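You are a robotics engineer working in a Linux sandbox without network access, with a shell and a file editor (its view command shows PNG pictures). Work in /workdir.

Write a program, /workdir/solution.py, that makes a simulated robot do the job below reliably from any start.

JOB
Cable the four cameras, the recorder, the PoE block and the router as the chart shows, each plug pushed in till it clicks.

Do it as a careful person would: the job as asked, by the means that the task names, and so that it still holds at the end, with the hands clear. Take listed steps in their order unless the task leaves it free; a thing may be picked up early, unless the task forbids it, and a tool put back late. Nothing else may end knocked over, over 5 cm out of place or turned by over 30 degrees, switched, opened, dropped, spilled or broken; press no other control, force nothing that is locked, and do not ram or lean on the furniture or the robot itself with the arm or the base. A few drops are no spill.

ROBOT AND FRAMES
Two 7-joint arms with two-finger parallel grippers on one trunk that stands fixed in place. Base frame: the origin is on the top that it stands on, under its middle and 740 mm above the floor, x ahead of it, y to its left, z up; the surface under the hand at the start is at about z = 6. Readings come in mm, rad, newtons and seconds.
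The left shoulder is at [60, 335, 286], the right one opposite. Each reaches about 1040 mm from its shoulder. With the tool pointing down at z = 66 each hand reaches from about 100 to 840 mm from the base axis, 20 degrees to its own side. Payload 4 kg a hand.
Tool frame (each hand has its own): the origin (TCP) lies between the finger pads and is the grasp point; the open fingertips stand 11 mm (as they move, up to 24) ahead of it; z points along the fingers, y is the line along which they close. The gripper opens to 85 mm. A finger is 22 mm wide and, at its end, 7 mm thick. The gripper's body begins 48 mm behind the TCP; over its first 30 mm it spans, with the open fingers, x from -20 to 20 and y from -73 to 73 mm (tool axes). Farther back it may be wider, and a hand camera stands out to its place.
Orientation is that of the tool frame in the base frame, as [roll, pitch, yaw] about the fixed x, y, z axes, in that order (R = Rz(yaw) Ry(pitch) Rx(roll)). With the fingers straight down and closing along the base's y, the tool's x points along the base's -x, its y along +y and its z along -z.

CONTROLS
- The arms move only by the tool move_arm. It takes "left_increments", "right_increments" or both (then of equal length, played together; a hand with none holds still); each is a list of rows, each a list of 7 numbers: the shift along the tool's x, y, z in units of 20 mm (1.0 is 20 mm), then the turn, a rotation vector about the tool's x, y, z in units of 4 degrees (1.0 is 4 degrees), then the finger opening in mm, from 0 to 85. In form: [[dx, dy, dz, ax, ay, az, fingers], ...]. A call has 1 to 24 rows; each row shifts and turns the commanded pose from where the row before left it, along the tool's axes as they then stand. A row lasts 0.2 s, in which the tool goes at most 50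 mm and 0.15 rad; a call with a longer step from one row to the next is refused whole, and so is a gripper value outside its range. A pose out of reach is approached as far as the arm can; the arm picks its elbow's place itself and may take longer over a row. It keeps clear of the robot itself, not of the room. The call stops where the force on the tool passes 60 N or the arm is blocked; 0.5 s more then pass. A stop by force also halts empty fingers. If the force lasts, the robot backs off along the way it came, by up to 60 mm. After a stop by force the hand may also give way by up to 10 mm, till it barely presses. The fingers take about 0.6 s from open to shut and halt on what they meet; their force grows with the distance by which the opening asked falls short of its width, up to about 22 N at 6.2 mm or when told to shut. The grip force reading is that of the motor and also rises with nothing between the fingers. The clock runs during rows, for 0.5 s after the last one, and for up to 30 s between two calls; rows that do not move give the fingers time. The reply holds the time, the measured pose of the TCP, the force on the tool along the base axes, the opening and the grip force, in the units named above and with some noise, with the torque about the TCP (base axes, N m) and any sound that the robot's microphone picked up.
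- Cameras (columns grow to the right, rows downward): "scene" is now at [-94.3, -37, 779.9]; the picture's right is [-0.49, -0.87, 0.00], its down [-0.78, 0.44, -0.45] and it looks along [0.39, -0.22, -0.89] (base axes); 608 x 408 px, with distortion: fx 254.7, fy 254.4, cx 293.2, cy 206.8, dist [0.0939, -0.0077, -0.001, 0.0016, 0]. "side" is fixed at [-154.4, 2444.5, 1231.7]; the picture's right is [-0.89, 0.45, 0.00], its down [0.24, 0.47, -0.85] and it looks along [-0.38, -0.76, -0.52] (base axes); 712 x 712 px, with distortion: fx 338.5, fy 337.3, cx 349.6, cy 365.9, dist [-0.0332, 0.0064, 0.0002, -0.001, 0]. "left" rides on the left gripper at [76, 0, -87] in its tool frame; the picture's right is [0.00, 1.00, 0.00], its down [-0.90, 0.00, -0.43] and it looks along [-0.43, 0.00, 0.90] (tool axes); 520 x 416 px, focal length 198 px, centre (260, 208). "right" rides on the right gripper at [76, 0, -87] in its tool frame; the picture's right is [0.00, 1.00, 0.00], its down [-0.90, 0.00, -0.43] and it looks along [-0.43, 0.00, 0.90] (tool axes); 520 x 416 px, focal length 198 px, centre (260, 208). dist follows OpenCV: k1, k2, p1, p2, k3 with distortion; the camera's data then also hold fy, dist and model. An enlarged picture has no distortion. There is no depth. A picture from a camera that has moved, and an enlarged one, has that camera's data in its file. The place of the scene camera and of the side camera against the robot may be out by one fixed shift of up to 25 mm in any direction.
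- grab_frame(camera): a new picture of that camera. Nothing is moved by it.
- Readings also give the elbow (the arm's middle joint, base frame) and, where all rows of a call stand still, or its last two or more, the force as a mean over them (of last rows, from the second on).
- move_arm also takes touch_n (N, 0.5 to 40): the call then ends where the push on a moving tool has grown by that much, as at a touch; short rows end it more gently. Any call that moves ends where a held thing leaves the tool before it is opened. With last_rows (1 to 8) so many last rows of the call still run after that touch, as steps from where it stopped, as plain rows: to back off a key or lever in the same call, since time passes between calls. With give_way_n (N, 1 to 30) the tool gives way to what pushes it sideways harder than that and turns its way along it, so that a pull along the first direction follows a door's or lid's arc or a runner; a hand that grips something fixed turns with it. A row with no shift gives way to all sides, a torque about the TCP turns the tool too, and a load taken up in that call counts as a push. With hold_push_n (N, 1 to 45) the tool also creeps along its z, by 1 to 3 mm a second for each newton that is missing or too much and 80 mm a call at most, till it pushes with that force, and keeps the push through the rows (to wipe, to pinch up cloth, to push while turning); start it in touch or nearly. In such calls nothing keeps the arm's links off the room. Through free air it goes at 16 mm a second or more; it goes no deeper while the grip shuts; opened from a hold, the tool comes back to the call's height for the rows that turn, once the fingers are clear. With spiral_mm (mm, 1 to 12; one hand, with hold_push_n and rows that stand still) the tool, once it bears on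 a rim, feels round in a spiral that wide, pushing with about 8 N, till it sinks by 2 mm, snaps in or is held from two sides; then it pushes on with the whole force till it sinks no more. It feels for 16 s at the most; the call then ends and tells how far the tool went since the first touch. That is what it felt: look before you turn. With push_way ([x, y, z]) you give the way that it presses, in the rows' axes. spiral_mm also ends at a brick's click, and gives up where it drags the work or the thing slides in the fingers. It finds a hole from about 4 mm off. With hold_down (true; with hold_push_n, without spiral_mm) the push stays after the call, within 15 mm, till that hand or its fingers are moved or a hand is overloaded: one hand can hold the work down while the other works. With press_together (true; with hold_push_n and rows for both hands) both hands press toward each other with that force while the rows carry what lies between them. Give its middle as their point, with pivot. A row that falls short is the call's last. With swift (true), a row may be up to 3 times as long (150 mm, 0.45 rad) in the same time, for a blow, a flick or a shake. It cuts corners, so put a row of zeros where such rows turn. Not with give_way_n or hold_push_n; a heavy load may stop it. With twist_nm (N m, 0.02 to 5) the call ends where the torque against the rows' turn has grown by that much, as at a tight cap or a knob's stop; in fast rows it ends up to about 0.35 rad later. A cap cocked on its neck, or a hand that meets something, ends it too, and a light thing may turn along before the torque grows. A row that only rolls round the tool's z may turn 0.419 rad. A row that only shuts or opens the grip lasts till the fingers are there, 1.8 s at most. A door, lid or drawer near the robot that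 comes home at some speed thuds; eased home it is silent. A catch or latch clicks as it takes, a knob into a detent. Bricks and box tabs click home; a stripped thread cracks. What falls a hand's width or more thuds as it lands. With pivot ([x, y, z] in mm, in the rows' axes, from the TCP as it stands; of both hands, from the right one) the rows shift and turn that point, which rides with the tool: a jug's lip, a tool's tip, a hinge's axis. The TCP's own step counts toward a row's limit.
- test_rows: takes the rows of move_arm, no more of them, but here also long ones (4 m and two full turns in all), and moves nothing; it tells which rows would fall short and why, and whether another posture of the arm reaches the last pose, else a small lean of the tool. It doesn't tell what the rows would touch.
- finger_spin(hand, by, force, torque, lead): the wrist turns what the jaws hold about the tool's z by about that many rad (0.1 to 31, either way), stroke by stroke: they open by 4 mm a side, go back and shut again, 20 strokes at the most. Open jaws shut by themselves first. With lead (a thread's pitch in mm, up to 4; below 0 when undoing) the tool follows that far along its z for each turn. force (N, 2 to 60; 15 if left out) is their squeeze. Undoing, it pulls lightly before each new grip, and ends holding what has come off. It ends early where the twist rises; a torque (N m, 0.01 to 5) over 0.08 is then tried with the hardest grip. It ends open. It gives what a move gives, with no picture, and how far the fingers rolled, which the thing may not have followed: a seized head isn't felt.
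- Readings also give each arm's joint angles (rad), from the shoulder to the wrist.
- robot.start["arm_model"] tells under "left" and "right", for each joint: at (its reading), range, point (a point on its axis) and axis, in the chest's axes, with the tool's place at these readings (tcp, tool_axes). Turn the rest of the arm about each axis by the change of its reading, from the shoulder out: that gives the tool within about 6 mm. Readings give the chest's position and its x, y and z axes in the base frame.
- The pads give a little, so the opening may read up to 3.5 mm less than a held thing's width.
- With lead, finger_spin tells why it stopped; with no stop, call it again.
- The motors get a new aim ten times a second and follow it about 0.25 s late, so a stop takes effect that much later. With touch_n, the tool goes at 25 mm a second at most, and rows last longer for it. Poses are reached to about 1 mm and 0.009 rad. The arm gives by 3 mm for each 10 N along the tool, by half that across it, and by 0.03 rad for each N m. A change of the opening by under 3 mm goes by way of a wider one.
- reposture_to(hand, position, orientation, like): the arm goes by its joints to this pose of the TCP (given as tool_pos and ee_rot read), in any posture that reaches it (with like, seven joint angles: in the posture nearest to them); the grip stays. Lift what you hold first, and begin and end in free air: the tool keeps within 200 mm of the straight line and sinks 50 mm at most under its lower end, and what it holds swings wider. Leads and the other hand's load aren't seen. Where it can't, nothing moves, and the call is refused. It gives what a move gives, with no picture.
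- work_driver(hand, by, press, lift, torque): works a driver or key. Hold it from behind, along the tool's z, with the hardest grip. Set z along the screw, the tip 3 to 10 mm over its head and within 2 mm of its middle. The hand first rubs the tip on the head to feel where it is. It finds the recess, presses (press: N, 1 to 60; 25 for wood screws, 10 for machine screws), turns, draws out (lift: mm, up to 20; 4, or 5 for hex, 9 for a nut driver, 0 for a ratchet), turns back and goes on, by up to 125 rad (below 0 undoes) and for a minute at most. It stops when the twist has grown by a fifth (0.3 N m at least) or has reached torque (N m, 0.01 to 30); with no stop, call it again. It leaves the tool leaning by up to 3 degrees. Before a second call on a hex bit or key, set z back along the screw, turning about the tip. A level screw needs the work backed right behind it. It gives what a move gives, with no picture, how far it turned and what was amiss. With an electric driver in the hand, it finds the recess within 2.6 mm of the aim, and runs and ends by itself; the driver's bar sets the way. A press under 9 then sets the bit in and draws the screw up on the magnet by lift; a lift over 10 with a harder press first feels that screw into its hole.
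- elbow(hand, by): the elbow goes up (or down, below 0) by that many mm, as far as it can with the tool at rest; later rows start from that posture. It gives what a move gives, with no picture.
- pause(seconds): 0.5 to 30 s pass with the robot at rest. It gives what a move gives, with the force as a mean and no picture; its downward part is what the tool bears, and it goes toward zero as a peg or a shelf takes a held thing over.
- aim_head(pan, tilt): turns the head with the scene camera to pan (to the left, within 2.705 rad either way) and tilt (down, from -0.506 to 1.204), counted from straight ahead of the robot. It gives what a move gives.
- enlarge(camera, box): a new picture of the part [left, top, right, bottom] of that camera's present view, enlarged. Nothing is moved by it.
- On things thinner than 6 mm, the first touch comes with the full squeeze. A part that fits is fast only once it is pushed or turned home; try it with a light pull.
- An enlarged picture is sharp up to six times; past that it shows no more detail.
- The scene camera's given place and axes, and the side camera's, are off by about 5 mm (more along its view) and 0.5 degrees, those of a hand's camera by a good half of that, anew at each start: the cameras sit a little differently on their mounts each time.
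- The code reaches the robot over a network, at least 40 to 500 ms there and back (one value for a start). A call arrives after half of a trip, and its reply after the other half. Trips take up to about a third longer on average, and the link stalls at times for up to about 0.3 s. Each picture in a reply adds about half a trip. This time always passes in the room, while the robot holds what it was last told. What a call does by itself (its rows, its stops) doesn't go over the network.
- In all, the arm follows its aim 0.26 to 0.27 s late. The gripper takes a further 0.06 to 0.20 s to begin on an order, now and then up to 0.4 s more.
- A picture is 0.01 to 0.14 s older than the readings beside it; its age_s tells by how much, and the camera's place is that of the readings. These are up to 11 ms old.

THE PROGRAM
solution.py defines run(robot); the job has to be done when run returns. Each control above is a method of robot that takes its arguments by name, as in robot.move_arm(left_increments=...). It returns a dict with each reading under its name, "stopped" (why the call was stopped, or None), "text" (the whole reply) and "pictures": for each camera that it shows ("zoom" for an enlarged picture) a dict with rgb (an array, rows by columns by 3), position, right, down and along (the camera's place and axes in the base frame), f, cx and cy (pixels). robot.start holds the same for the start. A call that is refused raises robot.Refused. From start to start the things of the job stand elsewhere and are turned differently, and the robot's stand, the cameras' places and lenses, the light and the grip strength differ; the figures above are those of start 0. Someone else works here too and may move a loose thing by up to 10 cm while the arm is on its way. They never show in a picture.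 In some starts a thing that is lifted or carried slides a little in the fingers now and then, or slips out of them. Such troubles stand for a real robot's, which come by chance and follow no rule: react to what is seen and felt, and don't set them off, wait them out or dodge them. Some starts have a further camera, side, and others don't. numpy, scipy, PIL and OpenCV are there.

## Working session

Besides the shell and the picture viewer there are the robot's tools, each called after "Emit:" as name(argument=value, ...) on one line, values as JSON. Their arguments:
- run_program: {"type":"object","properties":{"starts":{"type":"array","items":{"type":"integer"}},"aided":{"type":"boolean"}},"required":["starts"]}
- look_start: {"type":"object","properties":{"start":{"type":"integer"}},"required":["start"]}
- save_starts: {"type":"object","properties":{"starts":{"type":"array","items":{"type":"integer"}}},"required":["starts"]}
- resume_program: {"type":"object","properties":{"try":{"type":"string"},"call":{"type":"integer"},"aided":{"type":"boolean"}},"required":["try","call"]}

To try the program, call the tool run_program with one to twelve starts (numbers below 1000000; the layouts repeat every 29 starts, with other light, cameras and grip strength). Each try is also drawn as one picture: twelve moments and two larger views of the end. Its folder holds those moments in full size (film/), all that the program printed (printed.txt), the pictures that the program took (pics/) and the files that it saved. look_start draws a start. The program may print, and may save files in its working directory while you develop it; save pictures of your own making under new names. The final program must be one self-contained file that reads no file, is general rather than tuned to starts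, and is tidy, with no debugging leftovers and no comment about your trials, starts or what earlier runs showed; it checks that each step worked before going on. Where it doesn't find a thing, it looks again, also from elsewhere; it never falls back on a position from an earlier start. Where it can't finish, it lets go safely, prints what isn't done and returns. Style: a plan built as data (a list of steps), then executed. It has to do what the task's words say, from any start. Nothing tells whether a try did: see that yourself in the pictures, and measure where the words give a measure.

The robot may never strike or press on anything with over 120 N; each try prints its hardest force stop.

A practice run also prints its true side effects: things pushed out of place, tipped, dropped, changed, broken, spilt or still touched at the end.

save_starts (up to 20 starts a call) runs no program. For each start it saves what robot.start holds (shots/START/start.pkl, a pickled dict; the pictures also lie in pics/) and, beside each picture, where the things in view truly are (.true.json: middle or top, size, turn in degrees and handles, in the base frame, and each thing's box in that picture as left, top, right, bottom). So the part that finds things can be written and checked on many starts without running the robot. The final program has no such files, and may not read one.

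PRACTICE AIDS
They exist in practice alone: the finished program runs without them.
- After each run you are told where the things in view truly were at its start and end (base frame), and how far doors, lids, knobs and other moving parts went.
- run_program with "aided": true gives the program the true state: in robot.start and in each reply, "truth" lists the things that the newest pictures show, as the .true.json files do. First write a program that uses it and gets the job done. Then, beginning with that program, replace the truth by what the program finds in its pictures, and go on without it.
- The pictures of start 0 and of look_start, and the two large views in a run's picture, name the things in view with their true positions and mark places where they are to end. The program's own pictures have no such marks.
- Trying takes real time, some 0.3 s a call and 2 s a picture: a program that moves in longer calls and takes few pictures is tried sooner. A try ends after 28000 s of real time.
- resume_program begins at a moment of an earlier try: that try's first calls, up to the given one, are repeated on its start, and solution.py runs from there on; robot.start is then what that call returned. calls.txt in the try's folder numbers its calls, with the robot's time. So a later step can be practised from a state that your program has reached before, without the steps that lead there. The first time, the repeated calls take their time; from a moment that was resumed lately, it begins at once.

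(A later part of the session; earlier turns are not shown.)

View /workdir/v/a.png

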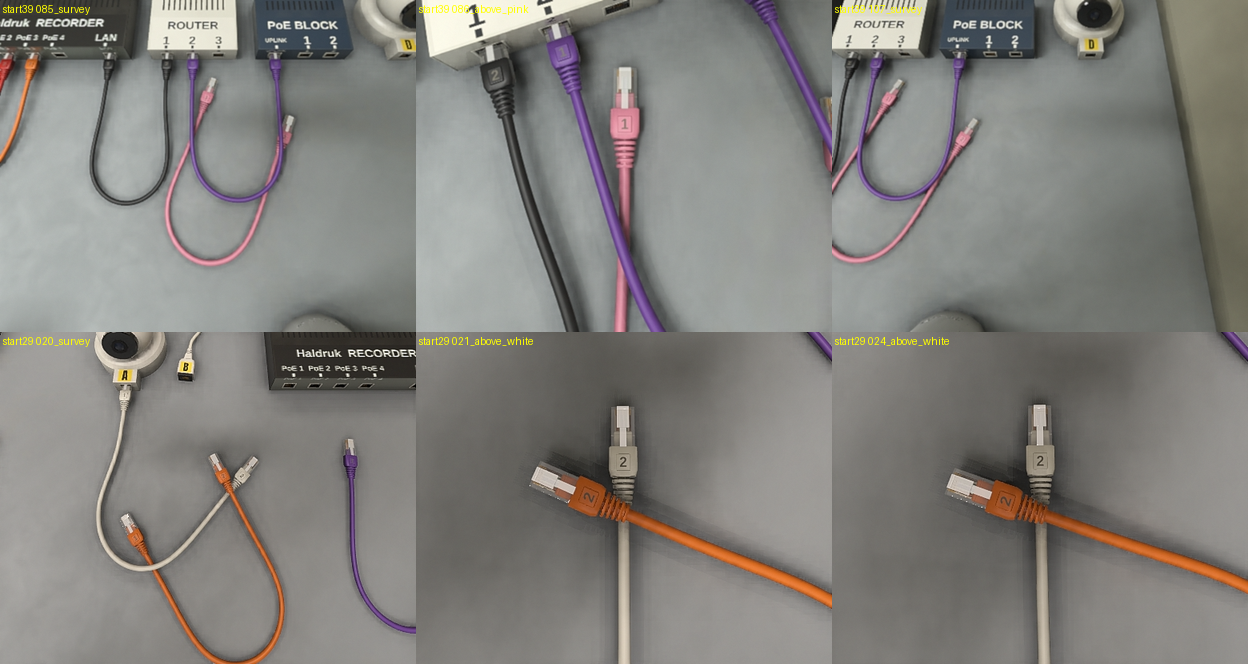

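```bash
cd /workdir; ls; wc src/*
```

```text
__pycache__
dev
pics
runs
shots
solution.py
src
src_019
src_024
src_026
src_028
src_029
src_030
src_031
start0
trace.pkl
v
   260   1427  11732 src/a_base.py
   124    815   6831 src/b_pattern.py
    98    723   5513 src/c_plugs.py
    79    560   4371 src/c_sockets.py
   102    704   5086 src/c_things.py
   342   2112  19151 src/d_arm.py
   110    736   6413 src/e_scene.py
   244   1690  12588 src/f_holds.py
   889   5439  47305 src/g_job.py
    11     38    423 src/y_dev.py
   113    525   4803 src/z_exp.py
    23     49   1208 src/z_survey.py
  2395  14818 125424 total
```

```bash
cd /workdir; head -c 25000 src/g_job.py
```

```text
# ---------------------------------------------------------------- the robot at its bench

# The chart: each lead's colour and its two ports, the left one first.
CHART = {'white': ('camera A', 'recorder PoE 1'),
         'orange': ('camera C', 'recorder PoE 3'),
         'red': ('camera B', 'recorder PoE 2'),
         'black': ('recorder LAN', 'router 1'),
         'pink': ('PoE block 1', 'camera D'),
         'purple': ('router 2', 'PoE block uplink')}

SURVEY_X = -130                             # how far before the row the leads lie as a rule
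TILES = [(SURVEY_X, y) for y in (-430, -160, 110)]   # three views along the row show the whole bench
LOOSE = 17.5                                # an opening at which a held socket can swivel in the fingers
STANDBY = Pose.at((-150, -30, 75), dip=20)  # where a plug waits while its socket is being taken hold of


def socket_place(name, y):
    """Where a socket lies at that y along the row, as far forward as its cable reaches."""
    return np.array([FEET - np.sqrt(CABLE ** 2 - (y - SOCKETS[name]) ** 2), y, SOCKET_AXIS])


def place_of(port):
    return socket_place(port, (87 + SOCKETS[port]) / 2) if port in SOCKETS else np.array(PORTS[port], float)


class Cell:
    """The robot, what it last reported, and which ports have their plugs."""

    def __init__(self, robot):
        self.robot, self.reply, self.row, self.clicks, self.seated = robot, robot.start, None, 0, set()
        LOG[:] = [self]  #dev
        self.left, self.right = Arm(self, 'left'), Arm(self, 'right')
        self.left.other, self.right.other = self.right, self.left
        self.sockets = {name: Socket(self, name) for name in SOCKETS}

    def call(self, control, **arguments):
        if self.reply['time'] > CAP: note('CAP'); raise SystemExit  #dev
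        try:
            reply = getattr(self.robot, control)(**arguments)
        except self.robot.Refused as refusal:
            note('   refused', str(refusal)[:200])  #dev
            raise Trouble(f'the robot refused {control}') from refusal
        self.n = getattr(self, "n", 0) + 1  #dev
        if control != 'enlarge': pickle.dump((self.n, control, arguments, {k: v for k, v in reply.items() if k not in ('pictures', 'truth', 'text', 'arm_model')}), open('trace.pkl', 'ab'))  #dev
        if control != 'enlarge':
            self.reply = reply
        if reply.get('heard') not in (None, 'snap'): note('   HEARD', reply.get('heard'))  #dev
        self.clicks += 'snap' in str(reply.get('heard'))
        return reply

    def port(self, name):
        return self.row * Pose(place_of(name))

    def arms_for(self, y):
        """Both arms, the one that suits that y better first."""
        return sorted((self.left, self.right), key=lambda arm: arm.side * (100 - y) + 100 * arm.parked)

    def learn(self):
        """Finds the row of devices, and learns how each hand's camera sits."""
        arms = self.left, self.right
        for heading in (0, 25, -25):
            if all(arm.row is None for arm in arms):
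                self.row = find_row([arm.look(arm.pose([0, 0, 200]), 2000) for arm in arms])
            note('row', self.row)  #dev
            try:
                for arm in arms:
                    if arm.row is None:
                        arm.other.park()
                        arm.learn_camera()
                return
            except Trouble as trouble:
                note('TROUBLE', trouble)  #dev
                for arm in arms:
                    arm.travel(arm.pose.at_height(350), hand_at((450, 200 * arm.side - 50, 350), heading))
        raise Trouble('the recorder was not found')

    def survey(self, spot):
        """Looks down on the bench about that spot before the row."""
        middle = self.row([*np.clip(spot, (-220, -480), (SURVEY_X, 200)), 0])
        arm = self.arms_for(middle[1])[0]
        arm.other.park()
        arm.travel(arm.pose.at_height(max(arm.pose.p[2], 150)), hand_at(middle + (45, 0, 290)), opening=85)
        view = arm.look(middle, 500)
        keep(view, 'survey')  #dev
        return Scene(view, self.row, middle[:2] - (190, 250), middle[:2] + (190, 250), 1.0)

    def free(self, arm):
        """Puts down what a hand holds, a plug well before the ports, and lifts the hand clear."""
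        with suppress(Trouble):
            if arm.load is not None:
                ahead = self.row.inverse()(arm.pose(arm.load.p))[0] + 60
                if arm.reading('opening') < 17 and ahead > 1:
                    arm.nudge(arm.pose.moved(x=-ahead), force=6)
                put_down(arm, 5.5)
        with suppress(Trouble):
            if arm.load is not None or arm.pose.p[2] < 70:
                arm.grip(min(85, max(arm.opening, arm.reading('opening') + 9)))
                arm.load = None
            if arm.pose.p[2] < 140:
                rise(arm)

    def attempt(self, action, *arguments):
        """Tells whether the action worked; if it didn't, the hands let go safely."""
        try:
            action(*arguments)
            return True
        except Trouble as trouble:
            note('TROUBLE', trouble)  #dev
        except Exception: import traceback; note('TROUBLE CRASH', traceback.format_exc()[-600:])  #dev
        self.free(self.right)
        self.free(self.left)
        for arm in (self.left, self.right, self.left):
            if gap_between(self.left.body(), self.right.body()) < 30:
                with suppress(Trouble):
                    arm.park()
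        return False


# ---------------------------------------------------------------- the two kinds of port

def plug_in(cell, arm, colour, name):
    """Pushes the held plug into a device's port."""
    def sight():
        port = arm.row * Pose(PORTS[name])
        arm.move(tip_to(arm, Port(port), -10))
        seen, score = OPENING.fit([see_held(arm, colour, 0.25)], port, (0, 2.5, 2.5, 0, 0, 0), (1.0, 0.6))
        note('opening', port.inverse() * seen, score)  #dev
        return Port(seen if score > 0.4 else port)

    push_in(arm, sight, 4)
    cell.seated.add(name)
    let_go(arm)


class Socket:
    """A bullet camera's loose socket, which the left hand handles."""

    def __init__(self, cell, name):
        self.cell, self.name, self.holder = cell, name, cell.left
        self.caught = False   # whether a cable is known to hold it back

    def find(self):
        """A view of the socket, its pose, and the other socket's if that shows."""
        arm, row, views, other = self.holder, self.cell.row, [], None
        for x, y, heading in ((95, 90, 0), (80, 150, -25), (80, 30, 25)):
            arm.travel(arm.pose.at_height(max(arm.pose.p[2], 190)), hand_at(row([x, y, 190]), heading), opening=85)
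            views.append(arm.look(row([80, 90, 20]), 300))
            keep(views[-1], 'sockets')  #dev
            sockets = find_sockets(views[-1], row)
            other = next((pose for name, pose in sockets.items() if name != self.name), other)
            if self.name in sockets:
                return views[-1], sockets[self.name], other
        fallen = other and find_fallen_socket(views, row, other)
        if fallen is None:
            raise Trouble(f'the socket of {self.name} was not found')
        return views[0], fallen, other

    def place(self, y):
        return self.cell.row * Pose(socket_place(self.name, y))

    def route(self, socket, lean):
        """The hand's way to the socket, and with that to where it is held."""
        hand, place = socket * socket_hold(lean), self.place(87)
        return [hand.ahead(z=-140), hand.ahead(z=-50), hand, hand.moved(z=30), place.moved(z=30) * socket_hold(lean),
                place * socket_hold(lean), place * socket_hold(HOLDER_LEAN + 6)]

    def lean_for(self, socket):
        """A lean at which the hand has room to take the socket, or None."""
        to_row = self.cell.row.inverse()
        if room_at(to_row(socket([(x, y, 15) for x in (3, 25) for y in (-27, 27)]))).min() < 1:
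            return None
        leans = (20, 28, 10, 38) if to_row(socket.p)[0] > 125 else (10, 0, 20, -20, 40)
        return next((lean for lean in leans if self.holder.can(self.route(socket, lean))), None)

    def slide(self, socket):
        """Slides the socket, under the shut fingers' tips, forward and away from the devices beside it."""
        arm, (x, y, _) = self.holder, self.cell.row.inverse()(socket.p)
        lean = 25 * (x > 100)
        top = tips_at(socket(LABEL + 2 * X) + lean / 3 * X, lean, 0)
        way = self.cell.row.R @ np.clip((max(10, min(x - 15, 70)) - x, 87 + np.clip(87 - y, -12, 12) - y, 0), -45, 45)
        arm.travel(top.ahead(z=-110), top.ahead(z=-40), then=[top, top.moved(*way)], opening=0)
        arm.nudge(top.moved(z=12), force=4)
        arm.nudge(top.moved(z=-4), force=3, mm=2.5)
        note('SLIDE', x, y, way, arm.pose.p - top.p)  #dev
        arm.nudge(arm.aim.moved(z=-1.2), arm.aim.moved(*way).moved(z=-1.2), force=9, mm=4)
        note('slid', arm.pose.p - top.p, arm.reading('contact_force'))  #dev
        arm.nudge(arm.pose.ahead(z=-40), force=8)

    def make_room(self):
        """Finds the socket, sliding it till the hand can take it; gives what find does, and the hand's lean."""
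        for slides_left in (2, 1, 0):
            view, socket, other = self.find()
            lean = self.lean_for(socket.level())
            if lean is not None:
                return view, socket, other, lean
            if slides_left:
                self.slide(socket.level())
        raise Trouble(f'the hand has no room at the socket of {self.name}')

    def grip(self, socket, other, lean, rolled):
        """A grip from above or, where the other socket lies close by, by sliding in between the two."""
        def crowding(x, opening):
            if other is None:
                return 0
            body = np.abs(socket.inverse()(other(grid((0, 30), (-10, 11)))) - (14 + x) * X)
            return ((body[:, 0] < 13) & (body[:, 1] < opening / 2 + 11)).sum() / 8

        hold, wide = socket_hold(lean), 35 if rolled else 28
        entries = [Entry(crowding(0, wide), wide)]
        for x, opening in ((26, 22), (38, 14), (-27, 14)):
            way = [hold.moved(x), hold.moved(x / 2)]
            if (room_at(self.cell.row.inverse()((socket * way[0])(HAND_BALLS[:, :3]))) - HAND_BALLS[:, 3]).min() > -3:
                entries.append(Entry(2 + (x < 0) + crowding(x, opening), opening, way))
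        return Grip(hold, 21, 3, sorted(entries, key=lambda entry: entry.cost)[:3])

    def approach(self, view, socket, lean):
        """Brings the hand over the socket; gives its pose after a closer look."""
        arm, route = self.holder, self.route(socket.level(), lean)
        arm.travel(route[0], then=route[1:], opening=34)
        if not arm.nudge(route[1], force=5):
            raise Trouble(f'the way to the socket of {self.name} is blocked')
        if abs(socket.angles[2]) > 80:
            return socket
        views = [view, arm.look(socket(LABEL), 90)]
        keep(views[1], 'socket')  #dev
        socket, score = fit_socket(views, socket, (6, 4, 8, 25, 15, 12), 320)
        note('socket near', self.cell.row.inverse() * socket, score, 'lean', lean)  #dev
        if score < 0.4:
            raise Trouble(f'the socket of {self.name} is no longer where it was seen')
        return socket

    def as_gripped(self, socket, lean):
        """The socket's pose once the fingers have squared it up; the hand rolls with it as far as there is room."""
        roll, middle = socket.angles[2], socket(BODY)
        resting = 10 * np.abs(turn(X, roll * (abs(roll) > 12))[2]).sum()
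        middle[2] = middle[2] if middle[2] > resting + 2 else resting
        tilts = np.arange(min(abs(roll) - 6, 40), 5, -4) if 12 < abs(roll) < 80 else []
        *rolled, level = (Pose.at(middle, socket.heading, 0, tilt * np.sign(roll)).ahead(*-BODY) for tilt in (*tilts, 0))
        hold = socket_hold(lean)
        return next((pose for pose in rolled if self.holder.can_now([pose * hold.moved(z=32), pose * hold])), level)

    def take(self):
        """Takes the socket just off the bench with its label up; gives the other socket's pose if that shows."""
        view, socket, other, lean = self.make_room()
        arm, socket = self.holder, self.approach(view, socket, lean)
        roll, socket = socket.angles[2], self.as_gripped(socket, lean)
        rolled = abs(roll) > 12
        note('gripped as', roll, self.cell.row.inverse() * socket)  #dev
        take(arm, socket, self.grip(socket, other, lean, rolled), shut=0 if rolled or self.caught else LOOSE, spare=4.5 * rolled)
        arm.load = Pose(arm.load.p * (1, 0, 1), socket_hold(lean).R.T)
        carry(arm, [socket.moved(z=32)])
        if rolled:
            label = arm.pose * arm.load * Pose(LABEL)
            view = arm.look(label.p, 90)
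            keep(view, 'rolled', load=(arm.load.p, arm.load.R))  #dev
            note('label', label_mask(view, label(grid((-6, 7), (-6, 7)))[None]).mean(), arm.reading('opening'))  #dev
            if arm.reading('opening') > 23.5 or label_mask(view, label(grid((-6, 7), (-6, 7)))[None]).mean() < 0.25:
                self.roll_back(np.sign(roll), other)
                raise Trouble(f'the socket of {self.name} lay on its side')
        return other

    def roll_back(self, side, other):
        """Rolls the held socket back from that side as far as the hand can, ready to be put down."""
        arm = self.holder
        place = self.place(70 if other is None or self.cell.row.inverse()(other.p)[1] > 87 else 95).moved(x=25, z=24)
        carry(arm, [place.moved(z=30)])
        for roll, back, heading in itertools.product(range(65, 20, -10), (0, 45, 90), (10, -15, 35)):
            goal = place.moved(x=back) * Pose.at((0, 0, 0), side * heading, 0, -side * roll)
            way = [goal.level().moved(z=30), goal.moved(z=30), goal]
            if arm.can_now([pose * arm.load.inverse() for pose in way]):
                note('ROLL BACK', self.cell.row.inverse() * goal)  #dev
                return carry(arm, way, then=[])

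    def draw_to(self, goal, force):
        """Draws the held socket to the goal, giving its cable slack where that catches; tells whether it got there."""
        for _ in range(3):
            if self.holder.nudge(goal * self.holder.load.inverse(), force=force):
                return True
            self.holder.nudge(self.holder.pose.moved(x=20), force=10)
        return False

    def check_caught(self):
        """A socket that lies right behind the other one has that one's cable in its opening."""
        self.holder.other.park()
        _, socket, other = self.find()
        self.caught = other is not None and np.linalg.norm(other(45 * X) - socket.p) < 25

    def pull_free(self):
        """Works the held socket off a cable that is caught in its opening."""
        y = 87 + 0.65 * (SOCKETS[self.name] - 87)
        up = self.draw_to(self.cell.row * Pose.at((82, y, 88), dip=20), force=17)
        keep(self.holder.look(self.holder.pose.p, 200), 'raised')  #dev
        self.caught = not self.draw_to(self.place(y).at_height(35), force=17)
        note('PULLED', up, not self.caught)  #dev
        keep(self.holder.look(self.holder.pose.p, 200), 'parted')  #dev

    def set_down(self, scene, colour, other):
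        """Lays the held socket flat on the bench, clear of the other one and of the leads."""
        def crowding(y):
            place = self.place(y)
            cost = scene.covered(place, (-45, 30), (-17, 18), but=colour) / 10 + abs(y - place_of(self.name)[1]) / 10
            if other is not None:
                taken = other(grid((-45 if self.cell.seated & SOCKETS.keys() else 0, 50), (0, 1)))
                cost += 2 * max(0, 34 - cdist(place(grid((-20, 30), (0, 1))), taken).min())
            return cost + max(0, abs(y - 87) - 18) / 3

        arm, choices = self.holder, list(range(57, 118, 6))
        while choices:
            y = min(choices, key=crowding)
            choices = [later for later in choices if abs(later - y) > 15]
            if not self.draw_to(self.place(y).moved(z=30), force=7):
                self.caught = True
                raise Trouble(f'the cable of {self.name} is caught')
            height = put_down(arm, SOCKET_AXIS)
            note('landed', self.cell.row.inverse() * arm.pose * arm.load, arm.reading('contact_force'))  #dev
            if height < SOCKET_AXIS + 3:
                arm.nudge(arm.aim.moved(y=np.clip(y, 69, 105) - y), force=6, mm=5)
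                arm.move(arm.aim.moved(x=5 * (arm.reading('contact_force')[0] > 2.2)), mm=5)
                return
            arm.nudge(arm.aim.moved(z=25), force=8)
        raise Trouble(f'the socket of {self.name} found no flat place')

    def hold(self, scene, colour):
        """Holds the socket on the bench, facing forward, with the hand leaning out of the plug's way."""
        arm, other = self.holder, self.take()
        if self.caught:
            self.pull_free()
        self.set_down(scene, colour, other)
        if arm.opening != LOOSE:
            arm.move(arm.aim.moved(x=4), mm=5)
            arm.grip(LOOSE)
        socket = arm.aim * arm.load
        self.lean_over(socket)
        self.flatten((socket.at_height(SOCKET_AXIS) * socket_hold(HOLDER_LEAN)).p[2] - 3.7)
        note('pressed', socket.inverse() * arm.pose * socket_hold(HOLDER_LEAN).inverse(), arm.reading('contact_force'))  #dev
        arm.load = arm.pose.inverse() * socket.at_height(SOCKET_AXIS)
        arm.grip(0)
        self.see()

    def lean_over(self, socket):
        """Swivels the hand about the socket, which lies loosely in its fingers."""
        for raised in (0, 1, 2):
            leans = np.linspace(lean_of(self.holder.aim.inverse() * socket), HOLDER_LEAN, 7)[1:]
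            if self.holder.nudge(*(socket.moved(z=raised) * socket_hold(lean) for lean in leans), force=12, mm=12):
                return
        raise Trouble(f'the hand could not lean over the socket of {self.name}')

    def flatten(self, height):
        """Presses the socket, which has tipped with the hand, flat on the bench; the hand sinks to that height meanwhile."""
        for _ in range(11):
            self.holder.move(self.holder.aim.moved(z=-1.5), mm=1, rest=3)
            note('   press', self.holder.pose.p[2], self.holder.reading('contact_force'))  #dev
            force = self.holder.reading('contact_force')[2]
            if force > (8 if self.holder.pose.p[2] < height else 19):
                break
        self.holder.move(self.holder.aim.moved(z=max(1.5, (force - 5) / 3)), mm=1, rest=3)

    def see(self):
        """Measures how the socket lies in the holder's fingers; gives the view."""
        holder = self.holder
        expected = (holder.pose * holder.load).level().at_height(SOCKET_AXIS)
        view = holder.look(expected([-5, 0, 5]), 85)
        keep(view, 'holder', load=(holder.load.p, holder.load.R))  #dev
        socket, score = SOCKET.fit([view], expected, (9, 2, 0, 0, 0, 4), (1.5, 0.7))
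        socket, share = SOCKET.refine([view], socket, socket, (3, 3, 0.01, 0.01, 0.01, 2))
        front = (socket.inverse() * holder.pose)([11, 0, fingertips(21)])[0]
        note('socket held', expected.inverse() * socket, score, share, 'front', front)  #dev
        if score < 0.4 or front < -2.5 or not 18.5 < holder.reading('opening') < 23.5:
            raise Trouble(f'the socket of {self.name} does not sit well in the fingers')
        holder.load = holder.pose.inverse() * socket
        return view

    def sight(self, arm, colour):
        """The socket's port by the plug hand's readings: the holder sees how far it is, the plug hand how high."""
        holder = self.holder
        arm.move(tip_to(arm, Port(holder.pose * holder.load), -9))
        behind, above = see_held(arm, colour, 0.25), self.see()
        plug, latch = arm.pose * arm.load, with_latch(Pattern(), 1.0)
        seen, score = latch.fit([above], plug, (6, 4, 0, 0, 0, 0), (1.2, 0.6))
        seen, share = latch.refine([above], seen, seen, (3, 3, 0.01, 0.01, 0.01, 0.5))
        note('plug from holder', plug.inverse() * seen, score, share)  #dev
        port = (holder.pose * holder.load).moved(*(plug(TIP * X) - seen(TIP * X)) * (score > 0.3))
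        seen, score = NOTCH.fit([behind], port.moved(z=2), (0, 2, 5, 0, 0, 0), (0.8, 0.5))
        note('notch', port.inverse() * seen, score)  #dev
        return Port(seen if score > 0.58 else port.moved(z=0.5), holder)

    def join(self, arm, colour, scene):
        """Pushes the plug that the arm holds into the socket, and lays the two where the other socket has room."""
        for tries_left in (4, 3, 2, 1, 0):
            try:
                self.hold(scene, colour)
                socket = self.holder.pose * self.holder.load
                carry(arm, [socket.ahead(-TIP - 45, 0, 30), socket.ahead(-TIP - 10)])
                push_in(arm, lambda: self.sight(arm, colour), 2)
                break
            except Trouble as trouble:
                note('TROUBLE', trouble)  #dev
                if not tries_left or arm.load is None:
                    raise
            plug = arm.aim * arm.load
            if plug.p[2] < 60:
                carry(arm, [plug.ahead(-25), plug.ahead(-50).at_height(45), self.cell.row * STANDBY])
            self.cell.free(self.holder)
            see_held(arm, colour)
        self.cell.seated.add(self.name)
        let_go(self.holder)
        rise(self.holder)
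        for name in SOCKETS.keys() - self.cell.seated:
            self.make_way(arm, socket, self.cell.sockets[name])
        self.holder.park()
        let_go(arm)

    def make_way(self, arm, socket, other):
        """Takes the socket aside by its plug, so that the other one has room in the middle."""
        y, aside = self.cell.row.inverse()(socket.p)[1], 52
        with suppress(Trouble):
            other_x, other_y, _ = self.cell.row.inverse()(other.find()[1](BODY))
            if other_y < y if other_x < 90 else y > 90:
                aside = 125
        arm.nudge(arm.aim.moved(z=12), arm.aim.moved(x=4, y=aside - y, z=12), force=7)
        put_down(arm, SOCKET_AXIS)


# ---------------------------------------------------------------- a lead on its way

HANG = 320   # a lead that is held this high by one plug hangs clear of the bench
PORT_LEANS, RELAY_LEANS = (0, -10, 12), (0, -12, 15, -25, 28, -38)
PLUG_LINE = np.outer([-30, -18, -5, 8], X)

Trip = namedtuple('Trip', 'arm lean lookout way')
Pick = namedtuple('Pick', 'cost plug port kind trip')   # with no trip to its port, the plug is only laid elsewhere


def side_of(colour, port):
    """On which side of the plug for that port the other one lies: 1 for its left."""
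    return -1 if port == CHART[colour][0] else 1


def rest_of(colour, port):
    """Where, in the row's frame, the other plug comes to rest while only that port has its plug."""
    side = side_of(colour, port)
    return Pose.at(place_of(port) + (-52, 123 * side, 0), 20 * side).at_height(5)


def loop_of(colour):
    """Roughly where a lead lies once both its plugs are in."""
    left, right = (place_of(port)[1] for port in CHART[colour])
    around = np.linspace(0, np.pi, 60)
    depth = np.sqrt(180 ** 2 - (0.6 * (left - right)) ** 2)
    return np.column_stack([-depth * np.sqrt(np.abs(np.sin(around))), right + (left - right) * np.cos(around / 2) ** 2])


def within(point, colours):
    """Whether a point in the row's frame lies within the loop of one of those leads."""
    return any(cv2.pointPolygonTest(loop_of(colour).astype(np.float32), point[:2].tolist(), False) > 0 for colour in colours)


def laid(goal, aside):
    """A plug's way down to the goal from that far aside, on which its hanging lead falls into a U on that side."""
    return [goal.level().ahead(40, aside).at_height(250), goal]


def landing(goal, aside):
    """The points that the other plug passes over meanwhile."""
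    side = np.sign(aside)
    first, last = (-43, aside + 72 * side, 0), (-22, side * max(113, abs(aside) + 79), 0)
    return goal.level()(np.linspace(first, last, 4)[:, None] + PLUG_LINE @ turn(Z, 20 * side).T).reshape(-1, 3)


def toppled(goal, side):
    """The way down for a lead that is held by its cable: that hangs on its edge, and is led over to lie on that side."""
    return [goal.ahead(y=120 * side).at_height(230), goal.ahead(y=57 * side).at_height(110), goal]


def swung(start, goal, swing):
    """A plug's way low over the bench, turning by swing, and down to the goal."""
    return [Pose.at(start.p + (goal.p - start.p) * u, start.heading + swing * u, goal.angles[1] * u).at_height(70)
            for u in np.linspace(0, 1, 2 + int(abs(swing) / 60))] + [goal]


def lookouts(plug, lean):
    """The hand's poses for a look down on a plug, the better one first."""
    return [hand_at(plug.level()([55, 0, 0]), plug.heading, min(lean, 0)).at_height(128), poised(plug, lean).at_height(128)]


def poised(plug, lean):
    """The hand's pose be
```

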